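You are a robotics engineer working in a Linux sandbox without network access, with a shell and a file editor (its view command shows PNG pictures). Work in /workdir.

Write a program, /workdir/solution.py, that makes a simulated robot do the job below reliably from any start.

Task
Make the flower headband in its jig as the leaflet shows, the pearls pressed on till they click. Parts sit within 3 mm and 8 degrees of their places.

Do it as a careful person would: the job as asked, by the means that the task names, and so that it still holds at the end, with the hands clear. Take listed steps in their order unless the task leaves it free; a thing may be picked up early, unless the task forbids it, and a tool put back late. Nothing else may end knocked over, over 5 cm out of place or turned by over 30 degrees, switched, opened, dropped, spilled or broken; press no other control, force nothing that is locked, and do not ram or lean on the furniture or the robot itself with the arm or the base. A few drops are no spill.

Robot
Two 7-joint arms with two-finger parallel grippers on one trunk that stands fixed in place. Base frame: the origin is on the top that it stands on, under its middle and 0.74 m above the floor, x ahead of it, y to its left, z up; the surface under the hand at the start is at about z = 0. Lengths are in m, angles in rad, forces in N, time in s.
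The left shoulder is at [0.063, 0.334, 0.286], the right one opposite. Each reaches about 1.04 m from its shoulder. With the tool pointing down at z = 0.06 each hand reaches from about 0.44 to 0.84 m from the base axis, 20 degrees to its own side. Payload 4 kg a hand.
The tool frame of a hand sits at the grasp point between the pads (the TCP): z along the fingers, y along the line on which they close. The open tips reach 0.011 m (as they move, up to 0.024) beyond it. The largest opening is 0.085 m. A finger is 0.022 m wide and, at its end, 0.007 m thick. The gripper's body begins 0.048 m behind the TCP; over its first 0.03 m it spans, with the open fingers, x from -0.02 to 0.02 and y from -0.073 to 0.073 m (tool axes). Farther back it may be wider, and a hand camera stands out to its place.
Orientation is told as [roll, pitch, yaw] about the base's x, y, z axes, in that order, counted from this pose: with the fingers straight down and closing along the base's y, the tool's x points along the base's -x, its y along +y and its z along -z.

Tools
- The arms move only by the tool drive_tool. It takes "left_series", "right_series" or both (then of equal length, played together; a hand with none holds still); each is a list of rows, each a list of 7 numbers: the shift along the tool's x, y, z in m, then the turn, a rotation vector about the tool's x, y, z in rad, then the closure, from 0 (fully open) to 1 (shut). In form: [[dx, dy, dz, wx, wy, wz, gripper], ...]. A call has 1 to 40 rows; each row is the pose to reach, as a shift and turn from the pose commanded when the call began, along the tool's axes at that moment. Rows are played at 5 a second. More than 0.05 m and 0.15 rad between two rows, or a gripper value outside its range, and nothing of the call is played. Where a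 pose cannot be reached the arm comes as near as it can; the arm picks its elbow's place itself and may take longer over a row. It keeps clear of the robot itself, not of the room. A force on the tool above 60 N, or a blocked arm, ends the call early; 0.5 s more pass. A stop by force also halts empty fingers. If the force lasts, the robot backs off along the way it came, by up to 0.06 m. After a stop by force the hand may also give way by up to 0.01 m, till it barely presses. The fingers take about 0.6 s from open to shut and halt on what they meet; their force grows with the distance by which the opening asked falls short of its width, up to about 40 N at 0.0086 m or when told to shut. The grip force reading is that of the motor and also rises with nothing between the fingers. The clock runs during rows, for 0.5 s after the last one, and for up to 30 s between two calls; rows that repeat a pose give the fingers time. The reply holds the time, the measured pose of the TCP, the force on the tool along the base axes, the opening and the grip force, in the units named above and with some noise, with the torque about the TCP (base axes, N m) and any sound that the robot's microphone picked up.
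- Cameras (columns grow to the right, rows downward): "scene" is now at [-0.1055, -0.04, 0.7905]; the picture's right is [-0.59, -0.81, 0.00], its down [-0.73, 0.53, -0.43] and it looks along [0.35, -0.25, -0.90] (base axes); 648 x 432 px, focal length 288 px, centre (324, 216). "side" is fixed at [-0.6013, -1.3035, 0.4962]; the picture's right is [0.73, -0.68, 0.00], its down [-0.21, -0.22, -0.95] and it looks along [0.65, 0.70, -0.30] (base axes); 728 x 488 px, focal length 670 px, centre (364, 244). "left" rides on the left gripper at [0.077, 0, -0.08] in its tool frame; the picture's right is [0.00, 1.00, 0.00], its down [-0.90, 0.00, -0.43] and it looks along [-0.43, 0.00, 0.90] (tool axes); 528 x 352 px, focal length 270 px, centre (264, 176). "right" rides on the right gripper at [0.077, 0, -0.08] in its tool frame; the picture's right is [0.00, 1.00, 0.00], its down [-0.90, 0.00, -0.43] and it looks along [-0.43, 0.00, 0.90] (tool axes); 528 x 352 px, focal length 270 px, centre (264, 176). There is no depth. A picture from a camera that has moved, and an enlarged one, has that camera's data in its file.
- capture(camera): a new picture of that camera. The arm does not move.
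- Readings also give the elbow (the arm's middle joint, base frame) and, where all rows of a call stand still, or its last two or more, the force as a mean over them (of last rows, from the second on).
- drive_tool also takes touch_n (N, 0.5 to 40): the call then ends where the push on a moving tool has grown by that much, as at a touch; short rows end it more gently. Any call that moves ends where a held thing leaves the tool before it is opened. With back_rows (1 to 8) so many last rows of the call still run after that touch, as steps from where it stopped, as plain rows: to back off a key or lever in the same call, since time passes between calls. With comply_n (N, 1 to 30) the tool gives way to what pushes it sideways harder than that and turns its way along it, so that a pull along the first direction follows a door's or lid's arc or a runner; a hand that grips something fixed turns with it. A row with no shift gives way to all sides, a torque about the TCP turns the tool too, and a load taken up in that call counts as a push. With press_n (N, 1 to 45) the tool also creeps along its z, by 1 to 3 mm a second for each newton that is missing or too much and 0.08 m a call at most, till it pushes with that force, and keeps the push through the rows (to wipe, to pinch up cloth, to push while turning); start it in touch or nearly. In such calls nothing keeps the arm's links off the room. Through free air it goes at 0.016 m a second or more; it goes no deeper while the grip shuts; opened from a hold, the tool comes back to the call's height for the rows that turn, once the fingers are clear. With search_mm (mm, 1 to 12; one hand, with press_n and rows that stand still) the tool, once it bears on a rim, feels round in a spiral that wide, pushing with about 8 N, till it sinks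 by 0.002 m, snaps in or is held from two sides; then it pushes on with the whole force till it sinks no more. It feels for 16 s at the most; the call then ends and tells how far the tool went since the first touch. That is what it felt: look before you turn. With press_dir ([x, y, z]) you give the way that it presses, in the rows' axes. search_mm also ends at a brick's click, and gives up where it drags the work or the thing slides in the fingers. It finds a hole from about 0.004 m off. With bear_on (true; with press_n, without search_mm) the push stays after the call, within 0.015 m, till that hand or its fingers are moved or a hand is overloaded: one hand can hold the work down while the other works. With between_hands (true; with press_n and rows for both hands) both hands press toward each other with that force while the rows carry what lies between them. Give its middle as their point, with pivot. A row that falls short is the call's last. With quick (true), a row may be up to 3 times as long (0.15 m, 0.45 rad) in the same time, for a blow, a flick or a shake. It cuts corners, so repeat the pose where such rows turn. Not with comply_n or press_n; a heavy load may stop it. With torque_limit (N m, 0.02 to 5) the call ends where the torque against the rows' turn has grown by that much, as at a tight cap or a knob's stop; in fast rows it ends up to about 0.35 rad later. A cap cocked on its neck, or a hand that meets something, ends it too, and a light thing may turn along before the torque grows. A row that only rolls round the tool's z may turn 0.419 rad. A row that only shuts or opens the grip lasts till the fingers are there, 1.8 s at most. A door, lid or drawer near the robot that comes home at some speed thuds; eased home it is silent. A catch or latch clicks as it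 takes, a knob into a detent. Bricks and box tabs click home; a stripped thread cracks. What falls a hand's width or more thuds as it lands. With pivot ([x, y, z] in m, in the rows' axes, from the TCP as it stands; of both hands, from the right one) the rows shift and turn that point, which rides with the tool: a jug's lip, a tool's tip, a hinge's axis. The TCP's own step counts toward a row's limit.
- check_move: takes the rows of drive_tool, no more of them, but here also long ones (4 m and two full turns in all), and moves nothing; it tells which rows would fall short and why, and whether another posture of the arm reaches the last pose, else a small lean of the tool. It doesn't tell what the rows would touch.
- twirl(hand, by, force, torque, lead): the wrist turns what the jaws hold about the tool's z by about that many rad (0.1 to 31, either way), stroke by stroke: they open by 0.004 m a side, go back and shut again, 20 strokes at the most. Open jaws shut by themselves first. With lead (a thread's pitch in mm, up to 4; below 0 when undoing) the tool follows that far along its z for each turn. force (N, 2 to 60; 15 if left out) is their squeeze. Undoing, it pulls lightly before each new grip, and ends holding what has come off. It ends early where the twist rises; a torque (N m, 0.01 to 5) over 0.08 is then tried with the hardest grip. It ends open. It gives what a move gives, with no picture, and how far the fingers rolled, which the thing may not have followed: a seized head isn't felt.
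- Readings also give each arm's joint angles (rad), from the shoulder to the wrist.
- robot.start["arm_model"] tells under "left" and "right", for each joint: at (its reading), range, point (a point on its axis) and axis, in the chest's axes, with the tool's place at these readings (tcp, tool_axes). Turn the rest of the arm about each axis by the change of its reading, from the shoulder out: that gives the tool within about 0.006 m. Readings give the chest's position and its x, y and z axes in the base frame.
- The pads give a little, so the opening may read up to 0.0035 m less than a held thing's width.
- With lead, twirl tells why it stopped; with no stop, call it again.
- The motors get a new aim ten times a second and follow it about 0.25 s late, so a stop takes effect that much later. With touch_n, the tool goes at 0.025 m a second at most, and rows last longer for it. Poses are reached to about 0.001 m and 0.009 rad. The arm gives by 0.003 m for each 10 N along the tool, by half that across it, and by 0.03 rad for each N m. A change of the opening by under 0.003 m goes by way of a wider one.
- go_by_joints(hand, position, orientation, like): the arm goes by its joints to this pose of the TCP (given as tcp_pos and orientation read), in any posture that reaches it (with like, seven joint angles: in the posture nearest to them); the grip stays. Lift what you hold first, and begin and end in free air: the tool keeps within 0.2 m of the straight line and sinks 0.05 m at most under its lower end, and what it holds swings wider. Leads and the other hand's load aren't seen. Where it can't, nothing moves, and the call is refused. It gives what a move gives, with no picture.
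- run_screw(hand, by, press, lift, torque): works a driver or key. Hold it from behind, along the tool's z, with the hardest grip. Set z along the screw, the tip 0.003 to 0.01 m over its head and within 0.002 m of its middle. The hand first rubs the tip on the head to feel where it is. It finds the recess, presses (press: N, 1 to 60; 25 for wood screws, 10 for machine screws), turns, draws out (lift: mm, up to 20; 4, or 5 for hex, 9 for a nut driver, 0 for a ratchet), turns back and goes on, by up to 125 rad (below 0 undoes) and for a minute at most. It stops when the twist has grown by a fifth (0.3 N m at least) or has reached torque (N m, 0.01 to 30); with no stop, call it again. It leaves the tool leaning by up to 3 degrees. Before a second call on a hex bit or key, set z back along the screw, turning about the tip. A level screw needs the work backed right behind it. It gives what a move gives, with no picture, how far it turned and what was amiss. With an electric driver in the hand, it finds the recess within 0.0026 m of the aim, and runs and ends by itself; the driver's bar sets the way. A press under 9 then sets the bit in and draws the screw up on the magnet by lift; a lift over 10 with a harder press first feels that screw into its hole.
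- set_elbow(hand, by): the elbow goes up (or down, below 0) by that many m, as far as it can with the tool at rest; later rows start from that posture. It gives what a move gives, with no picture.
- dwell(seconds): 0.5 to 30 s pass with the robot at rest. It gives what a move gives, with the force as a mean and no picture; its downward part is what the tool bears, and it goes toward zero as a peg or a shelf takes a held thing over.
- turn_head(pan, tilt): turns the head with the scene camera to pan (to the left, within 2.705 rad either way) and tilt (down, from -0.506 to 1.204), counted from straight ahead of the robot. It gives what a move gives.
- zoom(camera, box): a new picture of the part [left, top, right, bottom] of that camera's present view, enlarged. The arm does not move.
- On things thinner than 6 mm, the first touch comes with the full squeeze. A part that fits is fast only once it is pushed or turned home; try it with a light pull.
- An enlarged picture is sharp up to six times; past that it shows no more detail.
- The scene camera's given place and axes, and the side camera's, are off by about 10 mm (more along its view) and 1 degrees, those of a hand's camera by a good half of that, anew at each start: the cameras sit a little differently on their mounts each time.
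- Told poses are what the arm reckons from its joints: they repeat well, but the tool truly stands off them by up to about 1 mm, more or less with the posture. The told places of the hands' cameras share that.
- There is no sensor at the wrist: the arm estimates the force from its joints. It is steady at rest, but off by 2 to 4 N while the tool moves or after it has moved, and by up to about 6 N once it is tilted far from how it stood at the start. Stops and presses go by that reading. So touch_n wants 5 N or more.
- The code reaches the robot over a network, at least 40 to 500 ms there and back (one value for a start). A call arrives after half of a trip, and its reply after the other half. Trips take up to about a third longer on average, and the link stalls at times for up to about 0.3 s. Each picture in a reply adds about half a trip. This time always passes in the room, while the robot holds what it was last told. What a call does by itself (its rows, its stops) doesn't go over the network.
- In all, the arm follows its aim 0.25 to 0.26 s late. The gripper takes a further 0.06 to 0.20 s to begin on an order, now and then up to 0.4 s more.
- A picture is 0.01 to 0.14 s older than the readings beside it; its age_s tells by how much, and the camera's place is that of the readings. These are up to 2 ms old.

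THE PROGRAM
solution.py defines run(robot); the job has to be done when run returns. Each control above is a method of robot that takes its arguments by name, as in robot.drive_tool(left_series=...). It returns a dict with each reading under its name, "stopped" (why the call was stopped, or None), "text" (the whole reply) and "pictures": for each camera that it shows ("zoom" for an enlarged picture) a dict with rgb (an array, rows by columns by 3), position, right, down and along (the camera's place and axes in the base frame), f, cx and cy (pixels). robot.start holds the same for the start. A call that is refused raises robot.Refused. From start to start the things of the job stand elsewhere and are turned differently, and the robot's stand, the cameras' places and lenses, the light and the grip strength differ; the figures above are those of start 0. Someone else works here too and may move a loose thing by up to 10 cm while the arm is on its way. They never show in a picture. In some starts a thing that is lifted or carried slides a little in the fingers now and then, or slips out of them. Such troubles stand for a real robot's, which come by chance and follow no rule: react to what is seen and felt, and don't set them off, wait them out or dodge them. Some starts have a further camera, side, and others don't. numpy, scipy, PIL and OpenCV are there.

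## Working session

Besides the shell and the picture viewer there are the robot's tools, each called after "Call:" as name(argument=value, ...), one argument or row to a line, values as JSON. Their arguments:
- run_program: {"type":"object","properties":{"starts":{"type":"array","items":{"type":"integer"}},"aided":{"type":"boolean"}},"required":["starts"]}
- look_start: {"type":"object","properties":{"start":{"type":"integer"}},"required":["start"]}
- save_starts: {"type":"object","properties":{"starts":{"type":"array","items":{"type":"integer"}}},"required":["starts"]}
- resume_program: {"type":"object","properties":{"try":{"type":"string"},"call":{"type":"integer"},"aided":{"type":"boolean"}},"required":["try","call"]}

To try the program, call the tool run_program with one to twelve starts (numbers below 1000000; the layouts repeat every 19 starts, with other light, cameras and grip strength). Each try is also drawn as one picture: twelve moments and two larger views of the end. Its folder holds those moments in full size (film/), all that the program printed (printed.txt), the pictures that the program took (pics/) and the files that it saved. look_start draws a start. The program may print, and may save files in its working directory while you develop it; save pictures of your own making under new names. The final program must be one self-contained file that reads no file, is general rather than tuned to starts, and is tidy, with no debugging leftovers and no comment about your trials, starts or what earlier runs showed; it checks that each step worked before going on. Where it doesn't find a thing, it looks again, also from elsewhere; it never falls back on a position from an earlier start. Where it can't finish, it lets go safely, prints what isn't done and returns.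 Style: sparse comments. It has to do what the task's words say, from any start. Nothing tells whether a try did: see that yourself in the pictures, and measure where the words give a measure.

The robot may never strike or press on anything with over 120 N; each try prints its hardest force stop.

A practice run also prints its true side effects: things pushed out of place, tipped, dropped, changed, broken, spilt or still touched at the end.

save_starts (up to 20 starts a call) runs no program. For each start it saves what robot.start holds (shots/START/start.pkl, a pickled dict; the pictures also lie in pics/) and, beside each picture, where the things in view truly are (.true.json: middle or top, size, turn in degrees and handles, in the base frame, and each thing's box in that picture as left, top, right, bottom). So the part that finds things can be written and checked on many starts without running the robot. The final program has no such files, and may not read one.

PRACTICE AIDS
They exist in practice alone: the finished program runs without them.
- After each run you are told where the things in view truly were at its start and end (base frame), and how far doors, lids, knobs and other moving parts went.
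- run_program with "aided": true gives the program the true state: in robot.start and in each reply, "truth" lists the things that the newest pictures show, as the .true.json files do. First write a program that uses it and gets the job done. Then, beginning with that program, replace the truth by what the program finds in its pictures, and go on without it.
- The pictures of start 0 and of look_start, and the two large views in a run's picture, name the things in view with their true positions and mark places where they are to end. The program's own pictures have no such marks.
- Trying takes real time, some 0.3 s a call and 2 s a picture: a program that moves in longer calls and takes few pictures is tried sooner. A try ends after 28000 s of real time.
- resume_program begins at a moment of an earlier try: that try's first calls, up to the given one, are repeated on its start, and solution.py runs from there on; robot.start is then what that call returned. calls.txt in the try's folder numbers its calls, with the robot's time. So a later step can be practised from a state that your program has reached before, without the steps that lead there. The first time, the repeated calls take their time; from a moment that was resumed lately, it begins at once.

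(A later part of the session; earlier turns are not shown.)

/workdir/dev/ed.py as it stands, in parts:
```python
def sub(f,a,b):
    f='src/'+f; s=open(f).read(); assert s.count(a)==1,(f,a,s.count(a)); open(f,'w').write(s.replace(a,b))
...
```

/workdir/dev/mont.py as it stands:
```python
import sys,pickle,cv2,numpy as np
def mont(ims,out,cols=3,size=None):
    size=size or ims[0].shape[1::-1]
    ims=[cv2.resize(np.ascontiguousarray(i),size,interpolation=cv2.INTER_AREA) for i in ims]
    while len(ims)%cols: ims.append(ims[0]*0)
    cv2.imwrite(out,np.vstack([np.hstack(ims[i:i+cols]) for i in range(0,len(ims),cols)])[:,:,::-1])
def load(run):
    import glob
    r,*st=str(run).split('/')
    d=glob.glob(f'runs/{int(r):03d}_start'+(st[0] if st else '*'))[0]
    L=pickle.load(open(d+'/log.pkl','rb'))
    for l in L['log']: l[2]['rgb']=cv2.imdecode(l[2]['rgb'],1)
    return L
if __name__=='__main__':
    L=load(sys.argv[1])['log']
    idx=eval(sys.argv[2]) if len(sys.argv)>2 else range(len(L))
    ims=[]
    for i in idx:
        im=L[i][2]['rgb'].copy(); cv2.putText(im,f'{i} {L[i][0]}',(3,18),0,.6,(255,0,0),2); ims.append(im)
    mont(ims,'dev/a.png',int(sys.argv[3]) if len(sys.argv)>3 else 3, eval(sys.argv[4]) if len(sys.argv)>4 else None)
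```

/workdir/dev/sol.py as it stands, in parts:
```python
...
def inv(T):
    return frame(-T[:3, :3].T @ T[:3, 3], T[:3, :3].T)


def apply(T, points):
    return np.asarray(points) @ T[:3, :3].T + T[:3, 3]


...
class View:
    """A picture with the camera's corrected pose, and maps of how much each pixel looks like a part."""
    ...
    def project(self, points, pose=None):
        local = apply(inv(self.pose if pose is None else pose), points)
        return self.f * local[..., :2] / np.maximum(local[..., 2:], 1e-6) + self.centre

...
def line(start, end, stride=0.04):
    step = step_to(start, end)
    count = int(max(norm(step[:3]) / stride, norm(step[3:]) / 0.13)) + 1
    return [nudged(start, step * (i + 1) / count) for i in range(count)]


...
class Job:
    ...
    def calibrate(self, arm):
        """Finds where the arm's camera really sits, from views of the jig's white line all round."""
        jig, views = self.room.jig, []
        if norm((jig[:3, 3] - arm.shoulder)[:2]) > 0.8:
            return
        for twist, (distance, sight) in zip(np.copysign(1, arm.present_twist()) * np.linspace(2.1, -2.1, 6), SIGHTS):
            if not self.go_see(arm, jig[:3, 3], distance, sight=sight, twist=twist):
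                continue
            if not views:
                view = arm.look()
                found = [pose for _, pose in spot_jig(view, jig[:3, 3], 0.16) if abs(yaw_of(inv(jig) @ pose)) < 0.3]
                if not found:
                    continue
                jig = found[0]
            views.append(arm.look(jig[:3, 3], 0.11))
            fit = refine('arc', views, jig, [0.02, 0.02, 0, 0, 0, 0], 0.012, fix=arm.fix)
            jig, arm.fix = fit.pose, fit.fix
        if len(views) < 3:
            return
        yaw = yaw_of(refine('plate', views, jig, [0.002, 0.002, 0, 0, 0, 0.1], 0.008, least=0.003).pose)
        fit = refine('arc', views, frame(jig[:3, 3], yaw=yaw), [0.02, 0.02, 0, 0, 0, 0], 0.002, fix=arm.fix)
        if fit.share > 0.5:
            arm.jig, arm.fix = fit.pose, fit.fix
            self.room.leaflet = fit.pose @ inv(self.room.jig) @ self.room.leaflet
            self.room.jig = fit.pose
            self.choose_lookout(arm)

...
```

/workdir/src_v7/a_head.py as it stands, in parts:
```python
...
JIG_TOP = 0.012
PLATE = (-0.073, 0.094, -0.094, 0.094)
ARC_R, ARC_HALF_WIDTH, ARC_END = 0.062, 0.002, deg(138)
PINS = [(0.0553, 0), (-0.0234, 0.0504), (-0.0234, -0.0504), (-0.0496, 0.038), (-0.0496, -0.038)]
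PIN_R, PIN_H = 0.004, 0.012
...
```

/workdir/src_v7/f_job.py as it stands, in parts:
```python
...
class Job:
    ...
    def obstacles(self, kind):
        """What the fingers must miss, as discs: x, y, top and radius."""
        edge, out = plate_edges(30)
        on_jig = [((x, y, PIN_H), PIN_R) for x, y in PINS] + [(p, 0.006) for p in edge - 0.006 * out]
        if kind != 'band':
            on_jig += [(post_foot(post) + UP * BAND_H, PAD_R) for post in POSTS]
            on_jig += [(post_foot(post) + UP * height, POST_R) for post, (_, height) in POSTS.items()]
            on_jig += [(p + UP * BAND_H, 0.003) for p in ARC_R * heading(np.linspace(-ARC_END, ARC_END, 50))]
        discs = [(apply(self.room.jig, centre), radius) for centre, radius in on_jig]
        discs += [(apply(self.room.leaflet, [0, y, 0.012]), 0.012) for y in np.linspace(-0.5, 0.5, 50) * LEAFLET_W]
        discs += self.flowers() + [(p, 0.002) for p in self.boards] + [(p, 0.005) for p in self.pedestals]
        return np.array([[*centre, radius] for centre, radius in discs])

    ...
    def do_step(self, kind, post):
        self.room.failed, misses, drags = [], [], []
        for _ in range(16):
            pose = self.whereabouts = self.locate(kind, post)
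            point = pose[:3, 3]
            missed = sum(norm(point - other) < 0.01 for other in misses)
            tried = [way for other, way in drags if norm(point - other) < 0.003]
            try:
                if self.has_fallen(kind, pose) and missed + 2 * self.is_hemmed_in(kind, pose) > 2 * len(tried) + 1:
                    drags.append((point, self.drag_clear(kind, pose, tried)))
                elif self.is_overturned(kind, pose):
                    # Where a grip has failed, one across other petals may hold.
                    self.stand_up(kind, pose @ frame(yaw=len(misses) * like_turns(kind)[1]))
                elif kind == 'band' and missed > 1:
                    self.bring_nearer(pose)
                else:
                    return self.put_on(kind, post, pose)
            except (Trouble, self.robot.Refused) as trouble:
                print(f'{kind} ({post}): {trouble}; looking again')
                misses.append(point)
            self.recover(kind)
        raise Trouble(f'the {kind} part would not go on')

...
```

View /workdir/dev/a.png

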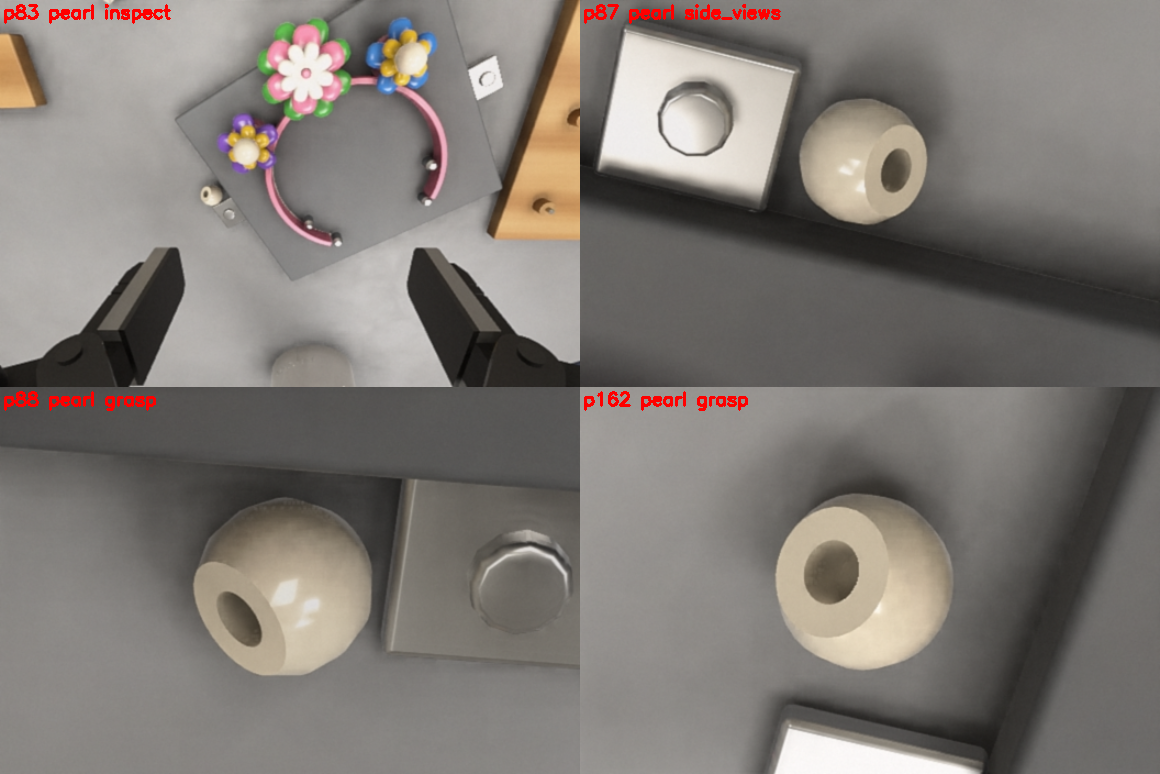

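```bash
cd /workdir && export OMP_NUM_THREADS=1 && cat > dev/z11.py <<'E'
from dbg import *
ims=[]
for r,pics in (('27/21',(83,87,88,162)),('25/215',None),('25/214',None)):
    L=load(r); J=L['jig']
    if pics is None: pics=[i for i,l in enumerate(L['log']) if l[0].endswith('choose_lookout')]
    for i in pics:
        tag,cam,p,x=L['log'][i]; v=View(p,L['grey'][cam],L['fix'][cam])
        for sgn in ((1,) if i in (87,88,162) else (1,-1)):
            X,Y=np.meshgrid(np.arange(-.02,.05,.0002),np.arange(.085,.13,.0002))
            P=apply(J,np.stack([X,sgn*Y,0*X-.012+.004],-1)); px=v.project(P).astype(np.float32)
            im=cv2.remap(np.clip(v.rgb*150,0,255).astype(np.uint8),px[...,0],px[...,1],cv2.INTER_CUBIC)
            for k in range(0,350,50): cv2.line(im,(k,0),(k,225),(255,0,0),1); cv2.putText(im,str(k//5-20),(k+2,12),0,.4,(255,255,0))
            for k in range(25,225,50): cv2.line(im,(0,k),(350,k),(255,0,0),1); cv2.putText(im,str(k//5+85),(2,k+12),0,.4,(255,255,0))
            cv2.putText(im,f'{r} {i} {sgn} eye {np.round(apply(inv(J),v.eye)*1e3).astype(int)}',(3,220),0,.4,(0,0,255)); ims.append(im)
mont(ims[:12],'dev/a.png',3)
E
python3 dev/z11.py
```

```text
(no output)
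```

View /workdir/dev/a.png

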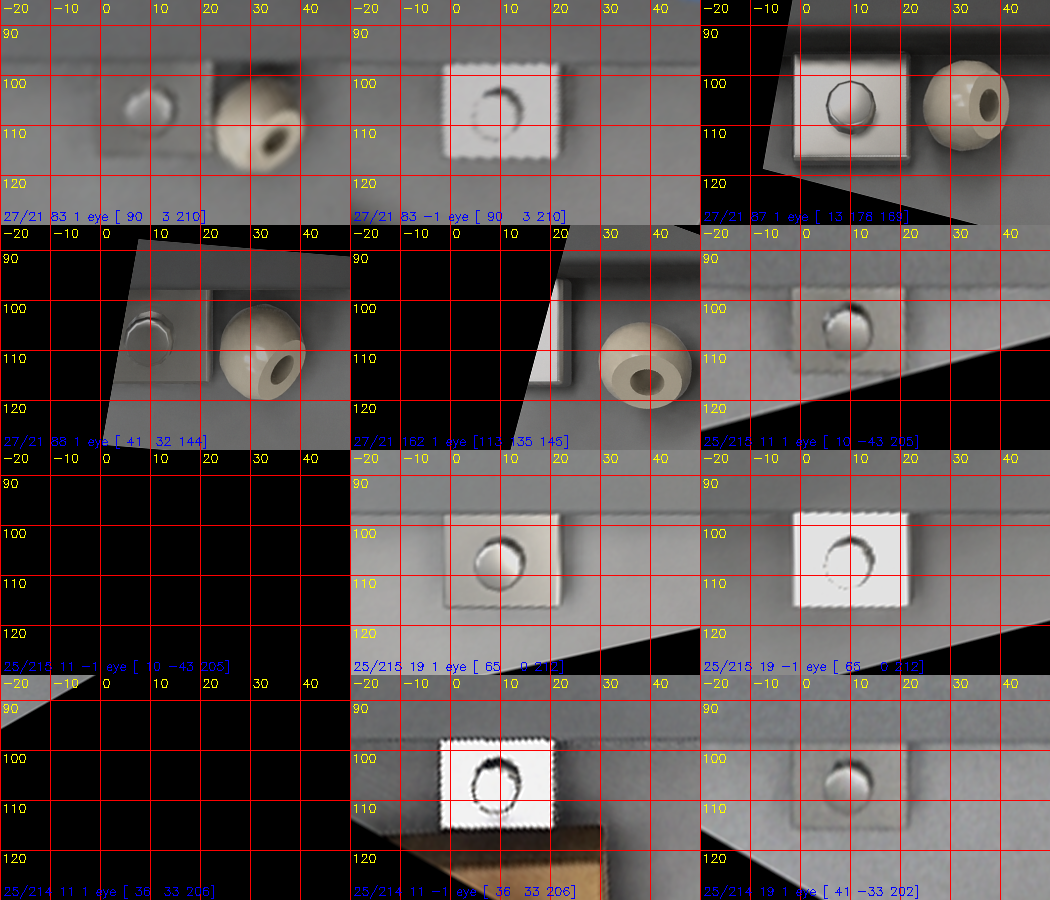

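```bash
cd /workdir && export OMP_NUM_THREADS=1 && cat > /tmp/e.py <<'E'
import sys; sys.path.insert(0,'dev')
from ed import *
sub('a_head.py',"""PLATE = (-0.073, 0.094, -0.094, 0.094)
""","""PLATE = (-0.073, 0.094, -0.094, 0.094)
SCREW_TABS = list(itertools.product((0.0025, 0.01, 0.0175), (-0.1125, -0.104, 0.104, 0.1125), [-0.005]))
""")
sub('f_job.py',"""[(p, 0.006) for p in edge - 0.006 * out]
""","""[(p, 0.006) for p in edge - 0.006 * out]
        on_jig += [(p, 0.0045) for p in SCREW_TABS]
""")
sub('f_job.py',"for _ in range(16):","for _ in range(32):")
E
python3 /tmp/e.py; cat dev/exp_foot.py
```

```text
# ======== experiment: turning rings over, and other rare branches
_X = {'left': {}, 'band': None}
_RATE.update(yellow=0, white=0, pearl=0.0); _MODES[:] = ['late']; _OTHER = 0
def _rng(job):
    if _F['rng'] is None: _F['rng'] = np.random.default_rng(_zl.crc32(job.robot.start['pictures']['scene']['rgb'].tobytes()))
    return _F['rng']
_iso = Job.is_overturned
def _forced(job, kind, pose):
    real = _iso(job, kind, pose); key = job.todo[0]
    if kind in RINGS:
        t, _ = _near(kind, pose[:3, 3]); left = _X['left'].setdefault(key, 3 if _rng(job).random() < (0.6 if kind == 'green' else 0.0) else 0)
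        if job.has_fallen(kind, pose): print('FACE', kind, t and t['tilt'], 'seen', real, 'forcing' if left and t and t['tilt'] < 150 else '')
        if t and t['tilt'] > 150: _X['left'][key] = 0
        elif left:
            _X['left'][key] -= 1
            return True
    return real
Job.is_overturned = _forced
_put = Job.put_on
def _fput(job, kind, post, pose):
    if kind == 'band':
        if _X['band'] is None: _X['band'] = 0
        if _X['band']:
            _X['band'] -= 1; raise Trouble('made-up')
    if kind == 'pearl' and not _X.get('foot') and job.on_pedestal(kind, pose):
        _X['foot'] = True; real = job.room.leaflet
        job.room.leaflet = real @ frame([0.03, 0, 0])
        try:
            y = apply(inv(real), job.room.jig[:3, 3])[1] + _rng(job).uniform(-0.09, 0.02)
            spots = [real @ frame([-0.012, y, 0.014], yaw=a) for a in (0, pi)]
            grips = [g for g in grips_for(kind, True)[::len(LEANS)]]
            best = [(g, s @ frame(yaw=-yaw_of(g.hold @ DOWN))) for g in grips for s in spots]
            for g, s in best:
                with suppress(Trouble):
                    plan = job.plan(kind, pose, [s], [g]); break
            else:
                plan = None
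            if plan:
                print('FOOT'); job.relay(kind, pose, *plan); raise Trouble('made-up')
        finally:
            job.room.leaflet = real
    return _put(job, kind, post, pose)
Job.put_on = _fput
_jm = Job.measure
def _fmeasure(job, *a, **k):
    f = _sys._getframe(1)
    if f.f_code.co_name == 'observe':
        if f.f_locals['margin'] == 0.008: _X['blind'] = _rng(job).choice([0, 1, 2], p=[1, 0, 0])
        if _X['blind']:
            _X['blind'] -= 1; return None
    return _jm(job, *a, **k)
Job.measure = _fmeasure
_wrap(Arm, 'unwind', lambda arm: print('UNWIND', arm.side, np.array(arm.joints)), lambda arm, r: print('    ->', np.array(arm.joints), _S['t']))
_wrap(Job, 'relay', lambda job, kind, pose, arm, grip, place: print('relay', kind, arm.side, f"tip {np.degrees(abs(tilt_of(arm.jig @ place) - tilt_of(pose))):.0f}", np.array(place[:3, 3] * 1000)))
def _after_survey(job, r):
    if False:
        arm = job.able_arms()[-1]; job.park(arm); arm.unwind(); q = list(arm.joints)
        like = q[:4] + [float(wrap(q[4] + pi) * 0.9), -q[5], float(wrap(q[6] + pi))]
        try:
            arm.read(job.robot.go_by_joints(hand=arm.side, like=like, **arm.told)); arm.aim = arm.pose
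            print('FLIPPED', np.array(arm.joints))
            for _ in range(4):
                if arm.is_wound_up(): arm.unwind()
        except job.robot.Refused as e:
            print('no flip', e)
_wrap(Job, 'survey', after=_after_survey)
```

```bash
cd /workdir; ls; ls src dev; wc -l src/*; cat dev/build.sh; diff -r src src_v7
```

```text
dev
pics
runs
shots
solution.py
src
src_v1
src_v2
src_v3
src_v4
src_v5
src_v6
src_v7
start0
dev:
__pycache__
a.png
b.png
b1.py
b2.py
b3.py
b4.py
b5.py
bench.pkl
bench2.pkl
bench_make.py
build.sh
bv.py
bw.py
cal003.npy
dbg.py
ed.py
exp1.py
exp_flip.py
exp_foot.py
exp_roll.py
faces.pkl
fault.py
fb.py
fitmodel.py
geo.py
jigs.pkl
lay.pkl
lay.py
lg.sh
lib0.py
mech.py
mont.py
o.txt
pb.py
pearls.pkl
scenes0.png
scenes12.png
scenes18.png
scenes6.png
sol.py
sol_old.py
spots.pkl
su.py
t1.py
t10.py
t11.py
t12.py
t13.py
t2.py
t3.py
t4.py
t5.py
t6.py
t7.py
t8.py
t9.py
tail.py
u1.py
u2.py
u3.py
u4.py
u5.py
v1.py
v2.py
v3.py
v4.py
v5.py
v6.py
v7.py
w1.py
w2.py
w3.py
w4.py
w5.py
w6.py
w7.py
w7.sh
w8.py
w9.py
x1.py
x2.py
y1.py
y2.py
y3.py
y4.py
y5.py
y6.py
z1.py
z10.py
z11.py
z2.py
z3.py
z4.py
z5.pkl
z5.py
z6.py
z7.py
z8.py
z9.py

src:
a_head.py
b_view.py
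c_fit.py
d_arm.py
e_plan.py
f_job.py
  146 src/a_head.py
  317 src/b_view.py
  244 src/c_fit.py
  162 src/d_arm.py
  215 src/e_plan.py
  674 src/f_job.py
 1758 total
cd /workdir; cat src/[a-y]_*.py > dev/sol.py
if [ "$1" = dev ]; then cat dev/sol.py dev/tail.py > solution.py; fi
if [ "$1" = fault ]; then cat dev/sol.py dev/tail.py dev/fault.py > solution.py; fi
if [ "$1" = final ]; then cp dev/sol.py solution.py; fi
diff -r src/a_head.py src_v7/a_head.py
18d17
< SCREW_TABS = list(itertools.product((0.0025, 0.01, 0.0175), (-0.1125, -0.104, 0.104, 0.1125), [-0.005]))
diff -r src/f_job.py src_v7/f_job.py
316d315
<         on_jig += [(p, 0.0045) for p in SCREW_TABS]
350c349
<         for _ in range(32):
---
>         for _ in range(16):
```

```bash
cd /workdir; cat src/a_head.py src/f_job.py
```

```text
"""Makes the flower headband in its jig: band, three layers of petal rings, three pearls."""
from collections import namedtuple
from contextlib import suppress
import itertools

import cv2
import numpy as np
from scipy.ndimage import map_coordinates
from scipy.spatial.transform import Rotation

pi = np.pi
deg = np.radians
UP = np.array([0.0, 0.0, 1.0])

# The kit. The jig and the band share a frame: origin in the arc's centre, x to the middle post.
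JIG_TOP = 0.012
PLATE = (-0.073, 0.094, -0.094, 0.094)
SCREW_TABS = list(itertools.product((0.0025, 0.01, 0.0175), (-0.1125, -0.104, 0.104, 0.1125), [-0.005]))
ARC_R, ARC_HALF_WIDTH, ARC_END = 0.062, 0.002, deg(138)
PINS = [(0.0553, 0), (-0.0234, 0.0504), (-0.0234, -0.0504), (-0.0496, 0.038), (-0.0496, -0.038)]
PIN_R, PIN_H = 0.004, 0.012
BAND_H, PAD_R, POST_R, POST_RING = 0.014, 0.0145, 0.0025, 0.077
POSTS = {'left': (deg(44), 0.032), 'middle': (0.0, 0.038), 'right': (deg(-44), 0.032)}
RING_H, PEARL_R, PEARL_FOOT = 0.006, 0.008, 0.007
UNDERSIDE_MOUTH_R = 0.00365
PEARL_PROFILE = np.array([(0.006, -0.007), (0.0078, -0.004), (0.00817, -0.0006),
                          (0.0074, 0.0029), (0.0048, 0.0058), (0, 0.007)])
# Roughly, a pearl is a ball with a flat cut off it, and the hole in that.
BALL_R, BALL_DROP, FLAT_R, HOLE_R = 0.0082, 0.0011, 0.0059, 0.0028
BOARD_TOP, PEDESTAL = 0.012, 0.020
STRIP = (0.150, 0.045)
LEAFLET_W, LEAFLET_H, LEAFLET_LEAN = 0.42, 0.265, 0.125
WALL_BEHIND_JIG, NEXT_LEAFLETS = 0.42, (0.15, 0.5)

# A petal ends in half an ellipse, cap; across is the ring's width between the fingers.
Ring = namedtuple('Ring', 'petals tip cap across')
RINGS = {
    'green': Ring(8, 0.0289, (0.0052, 0.0066), 0.0533), 'pink': Ring(6, 0.0241, (0.0045, 0.0070), 0.0437),
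    'purple': Ring(5, 0.0211, (0.0039, 0.0060), 0.0380), 'blue': Ring(5, 0.0211, (0.0039, 0.0060), 0.0380),
    'white': Ring(8, 0.0161, (0.0030, 0.0037), 0.0295), 'yellow': Ring(6, 0.0145, (0.0027, 0.0042), 0.0266)}
HUES = {'green': (115, 35), 'pink': (335, 28), 'band': (335, 28), 'purple': (268, 24),
        'blue': (210, 17), 'yellow': (62, 20), 'wood': (31, 13)}

# The leaflet's steps 3 to 6. Each ring has a petal pointing to the jig's right.
STEPS = [('blue', 'right'), ('purple', 'left'), ('green', 'middle'),
         ('yellow', 'right'), ('yellow', 'left'), ('pink', 'middle'), ('white', 'middle'),
         ('pearl', 'right'), ('pearl', 'left'), ('pearl', 'middle')]
PETAL_YAW = -pi / 2


class Trouble(Exception):
    pass


def wrap(a, period=2 * pi):
    return (a + period / 2) % period - period / 2


def norm(v):
    return np.linalg.norm(v, axis=-1)


def heading(a):
    return np.stack([np.cos(a), np.sin(a), np.zeros_like(a)], -1)


def turn(rotvec):
    return Rotation.from_rotvec(rotvec).as_matrix()


def square_to(axes):
    """Rotations that have these z axes."""
    u = np.cross(axes, [0.6, 0.64, 0.48])
    u /= norm(u)[..., None]
    return np.stack([u, np.cross(axes, u), axes], -1)


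def circle(count):
    return heading(np.linspace(0, 2 * pi, count, endpoint=False))


def frame(position=(0, 0, 0), rotation=None, yaw=0.0):
    T = np.eye(4)
    T[:3, :3] = turn(UP * yaw) if rotation is None else rotation
    T[:3, 3] = position
    return T


def inv(T):
    return frame(-T[:3, :3].T @ T[:3, 3], T[:3, :3].T)


def apply(T, points):
    return np.asarray(points) @ T[:3, :3].T + T[:3, 3]


def shifted(T, shift):
    return frame(T[:3, 3] + shift, T[:3, :3])


def nudged(T, step):
    return T @ frame(step[:3], turn(step[3:]))


def rotvec_of(T):
    return Rotation.from_matrix(T[:3, :3]).as_rotvec()


def step_to(start, end):
    gap = inv(start) @ end
    return np.r_[gap[:3, 3], rotvec_of(gap)]


def yaw_of(T):
    return np.arctan2(T[..., 1, 0] - T[..., 0, 1], T[..., 0, 0] + T[..., 1, 1])


def tilt_of(T):
    return np.arccos(np.clip(T[..., 2, 2], -1, 1))


def ramp(x, low, high):
    return np.clip((x - low) / (high - low), 0, 1)


def post_foot(post):
    return POST_RING * heading(POSTS[post][0])


def foot_of(kind):
    """How far a part's underside lies below the origin of its frame."""
    return {'band': 0.0, 'pearl': PEARL_FOOT}.get(kind, RING_H / 2)


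def radius_of(kind):
    return RINGS[kind].tip if kind in RINGS else {'band': POST_RING + PAD_R, 'pearl': PEARL_R}[kind]


def half_height(kind, pose):
    return foot_of(kind) + (kind in RINGS) * radius_of(kind) * np.sin(tilt_of(pose))


def like_turns(kind):
    """The turns about its axis that leave a part looking the same."""
    count = RINGS[kind].petals if kind in RINGS else {'band': 1, 'pearl': 24}[kind]
    return np.arange(count) * 2 * pi / count


# ---------------------------------------------------------------- the job

Placed = namedtuple('Placed', 'kind post place')
SIGHTS = [(0.27, (0, -0.2)), (0.21, (0.4, -0.28)), (0.28, (-0.4, -0.05)),
          (0.19, (0, -0.22)), (0.27, (0.35, 0)), (0.21, (-0.4, -0.28))]
SPARE_SPOT, BAND_MIDDLE = np.array([-0.008, 0, 0]), np.array([0.02, 0, 0])


def resting(kind, pose):
    """The pose set level on the table, a board or a pedestal, if it is that near one."""
    for height in np.array([0, BOARD_TOP, PEDESTAL]) + foot_of(kind):
        if abs(pose[2, 3] - height) < 0.002 and tilt_of(pose) < 0.03:
            return frame([*pose[:2, 3], height], yaw=yaw_of(pose))
    return pose


def carrying(kind, pose):
    return frame([*pose[:2, 3], CARRY_Z + half_height(kind, pose) - 0.02 * (kind == 'band')], pose[:3, :3])


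def sits_right(kind, off, play, slack):
    """Whether a part with this pose in the frame of its place is well within what the job allows."""
    if kind == 'band':
        marks = np.array([post_foot(post) for post in POSTS] + [np.zeros(3)])
        errors = apply(off, marks) - marks
        return norm(errors[:, :2]).max() < play * slack and abs(errors[:, 2]).max() < 0.003 * slack
    if kind == 'pearl':
        # Its size tells its height only roughly; the click has told that it is home.
        return abs(off[2, 3]) < 0.004 * slack
    return max(tilt_of(off) / deg(6.5), abs(yaw_of(off)) / deg(4), abs(off[2, 3]) / 0.0025) < slack


class Job:
    def __init__(self, robot):
        self.robot = robot
        self.arms = [Arm(robot, side) for side in ('left', 'right')]
        self.room = Room(self.arms)
        self.room.pan = robot.start['head pan, tilt'][0]
        self.busy = None
        self.scene = robot.start['pictures']['scene']
        self.scene_grey, self.scene_fix = grey_of(self.scene['rgb']), np.zeros(6)
        self.todo, self.made = [('band', 'jig')] + STEPS, []
        self.leads, self.dismissed = {kind: [] for kind, _ in self.todo}, []
        self.board_yaw = None
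        self.boards, self.pedestals = [], []
        self.whereabouts = None

    def make(self):
        self.survey()
        while self.todo:
            self.do_step(*self.todo[0])
            self.todo.pop(0)
        self.check_all()

    def survey(self):
        self.find_jig()
        for arm in self.arms:
            self.park(arm)
        whole, tiles = self.scene_view(), list(self.scene_tiles())
        seen = self.find_jig(whole)
        for arm in sorted(self.arms, key=lambda arm: -norm(arm.shoulder - seen[:3, 3])):
            self.calibrate(arm)
        if not self.able_arms():
            raise Trouble('neither hand got a good look at the jig')
        self.scene_fix = step_to(whole.told, self.room.jig @ inv(seen) @ whole.told)
        for view, centre in tiles:
            view.pose = nudged(view.told, self.scene_fix)
            self.note(view, centre, 0.25)

    def able_arms(self):
        return [arm for arm in self.arms if arm.jig is not None]

    # ---- getting about

    def travel(self, arm, pose, band=None):
        if self.busy not in (None, arm):
            self.park(self.busy)
        self.busy = arm
        spheres = hand_spheres(max(arm.opening, arm.width), band)
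        for route in self.room.routes(arm, arm.aim, pose, spheres, arm.present_twist())[:5]:
            if arm.can_follow(route):
                return arm.drive(route + [pose])
        return False

    def park(self, arm):
        self.busy = None
        twist = np.clip(arm.present_twist(), -1.2, 1.2)
        for bearing in arm.outward * deg([110, 80, 50, 20, -10, -25, -40]):
            pose = pointing([*(arm.shoulder + 0.29 * heading(bearing))[:2], PARK_Z], bearing + twist + pi)
            if self.room.clearance(pose[None], hand_spheres(FULL_OPENING))[0] > 0.03 and self.travel(arm, pose):
                break
        self.busy = None

    def withdraw(self):
        if self.busy is not None:
            self.park(self.busy)

    def go_see(self, arm, target, distance, **wishes):
        arm.opening = FULL_OPENING
        return any(self.travel(arm, pose) for _, pose in self.room.viewpoints(arm, target, distance, **wishes)[:8])

    # ---- the jig and the cameras

    def scene_view(self, centre=None):
        if centre is not None:
            self.room.pan = float(np.arctan2(centre[1], centre[0]))
            self.robot.turn_head(pan=self.room.pan, tilt=float(min(np.arctan2(0.79, norm(centre[:2]) + 0.1), 1.2)))
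        self.scene = self.robot.capture(camera='scene')['pictures']['scene']
        return View(self.scene, self.scene_grey, self.scene_fix)

    def scene_tiles(self):
        for y in (-0.3, 0, 0.3):
            centre = apply(self.room.jig, [-0.02, y, 0])
            view = View(self.scene, self.scene_grey, self.scene_fix)
            if not view.inside(view.project(centre), 70):
                view = self.scene_view(centre)
            reply = self.robot.zoom(camera='scene', box=zoom_box(self.scene, view.pose, centre, 0.24))
            yield View(reply['pictures']['zoom'], self.scene_grey, self.scene_fix), centre

    def jig_views(self, first):
        yield first or View(self.scene, self.scene_grey)
        for arm in self.arms:
            bearing = arm.bearing(arm.aim)
            self.travel(arm, pointing([*(arm.shoulder + 0.29 * heading(bearing))[:2], PARK_Z], bearing + pi))
            self.busy = None
        for y in (0, -0.4, 0.4):
            yield self.scene_view(np.array([0.3, y, 0]))
        for arm in self.arms:
            yield arm.look()

    def find_jig(self, first=None):
        for view in self.jig_views(first):
            for _, jig in spot_jig(view, (0.3, 0), 0.8):
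                score, leaflet = spot_leaflet(view, jig)
                if score > 0.5:
                    self.room.jig, self.room.leaflet = jig, leaflet
                    return jig
        raise Trouble('the jig and its leaflet were not found')

    def calibrate(self, arm):
        """Finds where the arm's camera really sits, from views of the jig's white line all round."""
        jig, views = self.room.jig, []
        if norm((jig[:3, 3] - arm.shoulder)[:2]) > 0.8:
            return
        for twist, (distance, sight) in zip(np.copysign(1, arm.present_twist()) * np.linspace(2.1, -2.1, 6), SIGHTS):
            if not self.go_see(arm, jig[:3, 3], distance, sight=sight, twist=twist):
                continue
            if not views:
                view = arm.look()
                found = [pose for _, pose in spot_jig(view, jig[:3, 3], 0.16) if abs(yaw_of(inv(jig) @ pose)) < 0.3]
                if not found:
                    continue
                jig = found[0]
            views.append(arm.look(jig[:3, 3], 0.11))
            fit = refine('arc', views, jig, [0.02, 0.02, 0, 0, 0, 0], 0.012, fix=arm.fix)
            jig, arm.fix = fit.pose, fit.fix
        if len(views) < 3:
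            return
        yaw = yaw_of(refine('plate', views, jig, [0.002, 0.002, 0, 0, 0, 0.1], 0.008, least=0.003).pose)
        fit = refine('arc', views, frame(jig[:3, 3], yaw=yaw), [0.02, 0.02, 0, 0, 0, 0], 0.002, fix=arm.fix)
        if fit.share > 0.5:
            arm.jig, arm.fix = fit.pose, fit.fix
            self.room.leaflet = fit.pose @ inv(self.room.jig) @ self.room.leaflet
            self.room.jig = fit.pose
            self.choose_lookout(arm)

    def choose_lookout(self, arm):
        """The camera's error varies with the posture: takes it exactly in the one from which the work is checked."""
        if self.go_see(arm, apply(arm.jig, BAND_MIDDLE), 0.21, sight=(0, -0.25), twist=0):
            view = arm.look(arm.jig[:3, 3], 0.085)
            fit = refine('arc', [view], arm.jig, [0.003] * 3 + [0, 0, 0], 0.005)
            if fit.share > 0.5:
                arm.lookout, arm.lookout_fix = arm.aim, step_to(view.told, arm.jig @ inv(fit.pose) @ view.pose)

    # ---- finding the parts

    def spot(self, kind, view, centre, half):
        leaflet = self.room.leaflet
        if kind == 'band':
            found = spot_band(view, centre, half, 0.004, leaflet)
        elif kind == 'pearl':
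            found = spot_pearls(view, centre, half, PEDESTAL, leaflet)
        else:
            found = spot_rings(view, kind, centre, half, PEDESTAL - 0.003, leaflet)
        known = [point for other, point in self.dismissed if other == kind]
        known += [(self.room.jig @ part.place)[:3, 3] for part in self.made if part.kind == kind]
        return [(score, pose) for score, pose in found
                if np.all(abs(apply(inv(self.room.jig), pose[:3, 3])[:2] - (-0.04, 0)) < (0.3, 0.56))
                and all(norm(view.at_height(pose[:3, 3], point[2]) - point) > 0.012 for point in known)]

    def note(self, view, centre, half):
        """Keeps what the view shows of the parts still wanted; a hand's view counts for more than the head's."""
        for kind in {kind for kind, _ in self.todo}:
            for score, pose in self.spot(kind, view, centre, half):
                if view.hand is not None or score > 0.1:
                    self.add_lead(kind, score if view.hand is None else 2 * score, pose)

    def drop_leads(self, kind, pose):
        near = [lead for lead in self.leads[kind] if norm((lead[1] - pose)[:2, 3]) < 0.02]
        self.leads[kind] = [lead for lead in self.leads[kind] if all(lead is not other for other in near)]
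        return near

    def add_lead(self, kind, score, pose):
        best = max([(score, pose)] + self.drop_leads(kind, pose), key=lambda lead: lead[0])
        self.leads[kind] = sorted(self.leads[kind] + [best], key=lambda lead: -lead[0])

    def wider_looks(self):
        self.withdraw()
        self.scene_view()
        for view, centre in self.scene_tiles():
            self.note(view, centre, 0.25)
        yield
        self.dismissed = []
        for y, x in itertools.product((0, -0.2, 0.2, -0.4, 0.4), (-0.12, 0.08)):
            centre = apply(self.room.jig, [x, y, 0])
            for arm in sorted(self.able_arms(), key=lambda arm: abs(norm((centre - arm.shoulder)[:2]) - 0.42)):
                if self.go_see(arm, centre, 0.3, sight=(0, -0.15)):
                    self.note(arm.look(), centre, 0.22)
                    break
            yield

    def locate(self, kind, post):
        """Follows the leads, and looks ever more widely, till a hand's camera has measured such a part."""
< truncated lines 372-530 >
... to look for the part, and looks over what is already made."""
        self.free_hand(kind)
        x, y, z = self.whereabouts[:3, 3]
        self.dismissed = []
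        self.add_lead(kind, np.inf, frame([x, y, min(z, PEDESTAL)], yaw=yaw_of(self.whereabouts)))
        if self.busy is not None and norm((self.whereabouts - self.room.jig)[:2, 3]) < 0.15:
            with suppress(Trouble):
                self.check_all()
        for arm in filter(Arm.is_wound_up, self.arms):
            self.withdraw()
            arm.unwind()

    def free_hand(self, kind):
        """Sets down what the hand holds and draws back."""
        arm = self.busy
        if arm is not None and arm.held is not None:
            with suppress(Trouble):
                if arm.is_holding():
                    self.set_down(kind, arm)
            self.whereabouts = arm.pose @ arm.held
            arm.let_go()
        if arm is not None and arm.aim[2, 3] < 0.1:
            arm.rise(HOVER)

    def set_down(self, kind, arm):
        """Lowers what the hand holds till it rests; over the jig, in the free middle of the band."""
        part = arm.pose @ arm.held
        if kind != 'band' and norm((part - arm.jig)[:2, 3]) < 0.15:
            arm.go(carrying(kind, part) @ inv(arm.held), 0.01)
            part = frame(apply(arm.jig, SPARE_SPOT), part[:3, :3])
            arm.go(carrying(kind, part) @ inv(arm.held), 0.02)
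        arm.rise(foot_of(kind) - (arm.pose @ arm.held)[2, 3], 0.003, touch_n=6)

    def grasp(self, kind, arm, grip, pose):
        arm.opening = grip.gape
        if not self.travel(arm, shifted(pose @ grip.hold, UP * HOVER)):
            raise Trouble('no way to it')
        pose = self.measure(kind, arm.look(pose[:3, 3], radius_of(kind) + 0.008), pose, 0.003)
        if pose is None:
            raise Trouble('it no longer lies where it did')
        pick = pose @ grip.hold
        self.room.failed.append(pick)
        if not (arm.go(shifted(pick, UP * 0.03), 0.02) and arm.go(shifted(pick, UP * 0.018), 0.01)
                and arm.go(pick, 0.004, touch_n=8)):
            raise Trouble('the fingers met something')
        off = step_to(arm.pose, pick)
        arm.take(grip._replace(hold=grip.hold @ frame([-off[0], 0, -off[2]])))
        self.room.failed.pop()

    def pick(self, kind, arm, grip, pose):
        self.grasp(kind, arm, grip, pose)
        if self.on_pedestal(kind, pose):
            self.pedestals.append(np.r_[pose[:2, 3], PEDESTAL])
        arm.rise(0.008, 0.004)
        arm.go(carrying(kind, arm.aim @ arm.held) @ inv(arm.held), 0.015)

    def look_in_hand(self, kind, arm, view=None):
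        """Measures how the part has slid or turned in the fingers."""
        expected = arm.pose @ arm.held
        view = view or arm.look(expected[:3, 3], radius_of(kind) + 0.012)
        pose = self.measure(kind, view, expected, 0.006, free=kind != 'band')
        if pose is None:
            return
        if kind != 'band':
            # In the hand's shade a part looks smaller, and so farther, than it is; a true slide shows sideways too.
            moved, sight = (pose - expected)[:3, 3], (pose[:3, 3] - view.eye) / norm(pose[:3, 3] - view.eye)
            farther, most = sight @ moved, 1.5 * norm(np.cross(sight, moved))
            believed = np.clip(farther - np.clip(farther, 0.0004, 0.0016), -most, most)
            pose = shifted(pose, sight * (believed - farther))
        arm.held = inv(arm.pose) @ pose

    def lay(self, kind, arm, goal):
        if not self.travel(arm, carrying(kind, goal) @ inv(arm.held), band=arm.held if kind == 'band' else None):
            raise Trouble('no way to its place')
        if kind == 'band':
            self.look_in_hand(kind, arm)
        seat = goal @ inv(arm.held)
        for height in (0.028, 0.018):
            arm.go(shifted(seat, UP * height), 0.01)
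        arm.go(shifted(seat, UP * 0.0005), 0.002, touch_n=7)
        arm.let_go()
        arm.rise(HOVER)

    def relay(self, kind, pose, arm, grip, place):
        """Moves a part to where it is to be taken up again."""
        self.pick(kind, arm, grip, pose)
        self.whereabouts = arm.jig @ place
        self.lay(kind, arm, self.whereabouts)

    def bring_nearer(self, pose):
        """Lays the band where a hand can take it in a grip that also reaches the jig."""
        discs, grips = self.obstacles('band'), grips_for('band')
        keep_off = self.room.columns + [(*self.room.jig[:2, 3], 0.125, 0)]
        spots = [spot for spot in bare_spots(self.busy.look(), pose)
                 if all(norm(spot[:2, 3] - (x, y)) > radius + radius_of('band') for x, y, radius, _ in keep_off)
                 and len(self.room.choices(self.able_arms(), 'band', spot, grips, [self.room.jig], discs, None)) > 5]
        self.relay('band', pose, *self.plan('band', pose, spots or [pose]))

    def post_shift(self, arm, post, view, hand_disc):
        """How far the post stands off its place, judged by the ring or the pad round it."""
        kind, _, place = [part for part in self.made if part.post in (post, 'jig')][-1]
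        pose = self.measure(kind, view, arm.jig @ place, 0.004, [hand_disc], depth=0.002)
        if pose is None:
            raise Trouble('its post is not to be seen')
        foot = apply(inv(place), post_foot(post) + UP * place[2, 3])
        return (apply(pose, foot) - apply(arm.jig @ place, foot)) * (1, 1, 0)

    def thread(self, kind, post, arm, goal):
        over = carrying(kind, goal) @ inv(arm.held)
        if not (self.travel(arm, shifted(over, 0.022 * heading(yaw_of(over @ DOWN)))) or self.travel(arm, over)):
            raise Trouble('no way to its post')
        lookout, foot = arm.aim, goal[2, 3] - foot_of(kind)
        tip = JIG_TOP + POSTS[post][1] - foot
        arm.heard = ''
        for feel in (False, True, True):
            view = arm.look((goal + arm.pose @ arm.held)[:3, 3] / 2, 0.042)
            self.look_in_hand(kind, arm, view)
            shift = self.post_shift(arm, post, view, ((arm.pose @ arm.held)[:3, 3], radius_of(kind) + 0.002))
            seat = shifted(goal, shift) @ inv(arm.held)
            fingertips = apply(seat, [(side * FINGER_HALF, 0, tip_reach(arm.width)) for side in (1, -1)])
            low = max(foot - fingertips[:, 2].min() + 0.001, 0.001)
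            if low > tip - 0.0035:
                raise Trouble('it has slid too far up the fingers')
            for height in (0.013, 0.008, 0.003):
                arm.go(shifted(seat, UP * (tip + height)), 0.015)
            arm.go(shifted(seat, UP * low), 0.0015, touch_n=10)
            threaded = seat[2, 3] + min(low + 0.002, tip - 0.0025)
            if feel and arm.pose[2, 3] > threaded:
                arm.drive([arm.aim] * 2, press_n=8, search_mm=4)
            if arm.pose[2, 3] < threaded:
                break
            arm.go(shifted(seat, UP * (tip + 0.013)), 0.005)
            arm.go(lookout, 0.015)
        else:
            raise Trouble('it would not go onto its post')
        # The band has play in the jig: the part on the post draws it back to its place.
        arm.go(shifted(arm.aim, UP * max(seat[2, 3] + low - arm.aim[2, 3], 0) - shift), 0.001)
        if kind == 'pearl':
            self.click(arm, goal)
        arm.let_go()
        arm.rise(HOVER)

    def click(self, arm, goal):
        """Presses the pearl home, taking a fresh grip if the fingers were in the way."""
        for _ in range(3):
            if 'snap' not in arm.heard:
                arm.rise((goal - arm.aim @ arm.held)[2, 3] - 0.005, 0.0015, touch_n=14)
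            if 'snap' in arm.heard:
                arm.rise((goal - arm.aim @ arm.held)[2, 3])
                return
            arm.let_go()
            arm.go(shifted(goal, UP * 0.001) @ arm.grip.hold, 0.002)
            arm.take(arm.grip)
        arm.let_go()
        raise Trouble('it did not click')

    # ---- parts that have fallen

    def has_fallen(self, kind, pose):
        posts = apply(self.room.jig, [post_foot(post) for post in POSTS])
        mounted = self.on_pedestal(kind, pose) or norm((posts - pose[:3, 3])[:, :2]).min() < 0.003
        return kind != 'band' and not (mounted and tilt_of(pose) < deg(10))

    def is_overturned(self, kind, pose):
        if kind in RINGS and self.has_fallen(kind, pose):
            return shows_underside(self.busy.look(pose[:3, 3], radius_of(kind) + 0.012), pose)
        return kind == 'pearl' and tilt_of(pose) > deg(30)

    def is_hemmed_in(self, kind, pose):
        pose, discs = frame(pose[:3, 3]) if kind == 'pearl' else pose, self.obstacles(kind)
        upright_grips = grips_for(kind)[::len(LEANS)]
        return tilt_of(pose) > deg(25) or all(grip_room(kind, pose, grip, discs) < 0.0015 for grip in upright_grips)

    def drag_clear(self, kind, pose, tried):
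        """Draws a part away from what it lies against, or over onto its face; tells which way."""
        start = frame(pose[:3, 3])
        inward = (self.room.jig - start)[:3, 3] * (1, 1, 0)
        liked = 0.008 * inward / (norm(inward) + 0.01) - 0.04 * sum(tried)
        if (inv(self.room.leaflet) @ pose)[0, 3] > -0.03 - radius_of(kind):
            # The leaflet stands loose: never toward it.
            liked -= 0.4 * self.room.leaflet[:3, 0]
        for stroke, grips in drags_for(kind, pose, self.obstacles(kind), liked):
            with suppress(Trouble):
                arm, grip, _ = self.plan(kind, start, [shifted(start, stroke)], grips)
                break
        else:
            return np.zeros(3)
        top, arm.opening = start @ grip.hold, 0
        if self.travel(arm, shifted(top, UP * HOVER)) and arm.go(shifted(top, UP * 0.012), 0.015):
            arm.go(shifted(top, UP * -0.003), 0.002, touch_n=5)
            arm.drive([arm.aim] * 3 + line(arm.aim, shifted(arm.aim, stroke), 0.0015), press_n=6)
        return stroke / norm(stroke)

    def spare_spots(self, lying, height, angle=0.0):
        middle = apply(self.room.jig, SPARE_SPOT + UP * height)
        return [frame(middle, turn(UP * (yaw_of(lying) + a)) @ turn([0, angle, 0])) for a in deg(np.arange(0, 360, 15))]

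    def stand_up(self, kind, pose):
        """Lays an overturned part in the middle of the band, tipping it toward upright on the way."""
        for lying, grip, angle, height in tippings(kind, pose):
            if not self.room.failures(lying @ grip.hold) and grip_room(kind, lying, grip, self.obstacles(kind)) > 0.002:
                with suppress(Trouble):
                    arm, grip, place = self.plan(kind, lying, self.spare_spots(lying, height, angle), [grip])
                    break
        else:
            # Lying there, across its present line, it may be in better reach.
            spots, angle = self.spare_spots(lying, foot_of(kind)), 0
            arm, grip, place = self.plan(kind, lying, spots[5:8] + spots[17:20])
        as_seen = inv(lying) @ pose
        self.relay(kind, pose, arm, grip._replace(hold=inv(as_seen) @ grip.hold), place @ as_seen)
        if angle:
            # By any other way back the wrist might fold over.
            self.travel(arm, shifted(lying @ grip.hold, UP * 0.085))
        if angle and kind in RINGS:
            # It stands on its edge now, and is to fall onto the face that was up.
            self.drag_clear(kind, self.whereabouts, [-self.whereabouts[:3, 2]])

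    # ---- checking

    def observe(self, part):
        """Measures a part in its place; if need be in a wider picture, then from another side."""
        kind, _, place = part
        arm, goal = self.busy, self.busy.jig @ place
        middle = apply(goal, [0.01 * (kind == 'band'), 0, 0])
        for margin, elsewhere in ((0.008, False), (0.03, False), (0.015, True)):
            if elsewhere:
                self.go_see(arm, middle, 0.21, sight=(0, -0.25), twist=-np.copysign(1, arm.present_twist()))
            view = arm.look(middle, radius_of(kind) + margin)
            pose = self.measure(kind, view, goal, 0.004, needed=0.5 if kind == 'pearl' else 0.68)
            if pose is not None and norm((pose - goal)[:3, 3]) < 0.008:
                return min((pose @ frame(yaw=a) for a in like_turns(kind)), key=lambda T: abs(yaw_of(inv(goal) @ T)))
        raise Trouble(f'the {kind} part is not in its place')

    def observe_band(self):
        arm, rings = self.busy, self.made[1:4]
        arm.opening = FULL_OPENING
        if arm.lookout is None or not self.travel(arm, arm.lookout):
            self.go_see(arm, apply(arm.jig, BAND_MIDDLE), 0.21, sight=(0, -0.25))
        pose = self.observe(Placed('band', 'jig', frame()))
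        if pose[2, 3] > JIG_TOP + 0.003:
            return pose
        if len(rings) < 2:
            return frame([*pose[:2, 3], JIG_TOP], yaw=yaw_of(pose))
        # The flowers hide the pads, and tell the band's turn better than what is left of its outline.
        wanted = np.array([part.place[:3, 3] for part in rings]) * (1, 1, 0)
        seen = apply(inv(arm.jig), [self.observe(part)[:3, 3] for part in rings]) * (1, 1, 0)
        spokes = wanted - wanted.mean(0)
        yaw = np.arctan2(np.cross(spokes, seen)[:, 2].sum(), np.sum(spokes * seen))
        return arm.jig @ frame(seen.mean(0) - turn(UP * yaw) @ wanted.mean(0), yaw=yaw)

    def straighten(self, part):
        """Slides or turns a part true in its place if need be; tells whether it had to."""
        kind, _, place = part
        play = 0.0017 if self.todo else 0.0012
        for attempt in range(5):
            pose = self.observe_band() if kind == 'band' else self.observe(part)
            looker = self.busy
            if sits_right(kind, inv(looker.jig @ place) @ pose, play, 1 + 0.12 * attempt):
                return attempt > 0
            arm, grip, _ = self.plan(kind, pose, [self.room.jig @ place])
            self.grasp(kind, arm, grip, pose)
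            if kind == 'band':
                arm.held = inv(arm.pose) @ arm.jig @ inv(looker.jig) @ pose
            else:
                self.look_in_hand(kind, arm)
            arm.go(shifted(arm.jig @ place, UP * 0.0003) @ inv(arm.held), 0.001, touch_n=12)
            arm.let_go()
            arm.rise(HOVER)
        raise Trouble(f'the {kind} part would not sit true')

    def check_all(self):
        try:
            # Setting a flower right may shove the band, so the band is looked at last.
            for parts in [self.made] * 3 + [self.made[:1]]:
                if not any(self.straighten(part) for part in parts):
                    return
        finally:
            if self.busy is not None and self.busy.held is not None:
                self.busy.let_go()
                self.busy.rise(HOVER)


def run(robot):
    job = Job(robot)
    try:
        job.make()
    except (Trouble, robot.Refused) as trouble:
        left = ', '.join(f'{kind} ({post})' for kind, post in job.todo) or 'the last check'
        print(f'Stopped: {trouble}. Not done: {left}')
    with suppress(Trouble, robot.Refused):
        job.withdraw()
```

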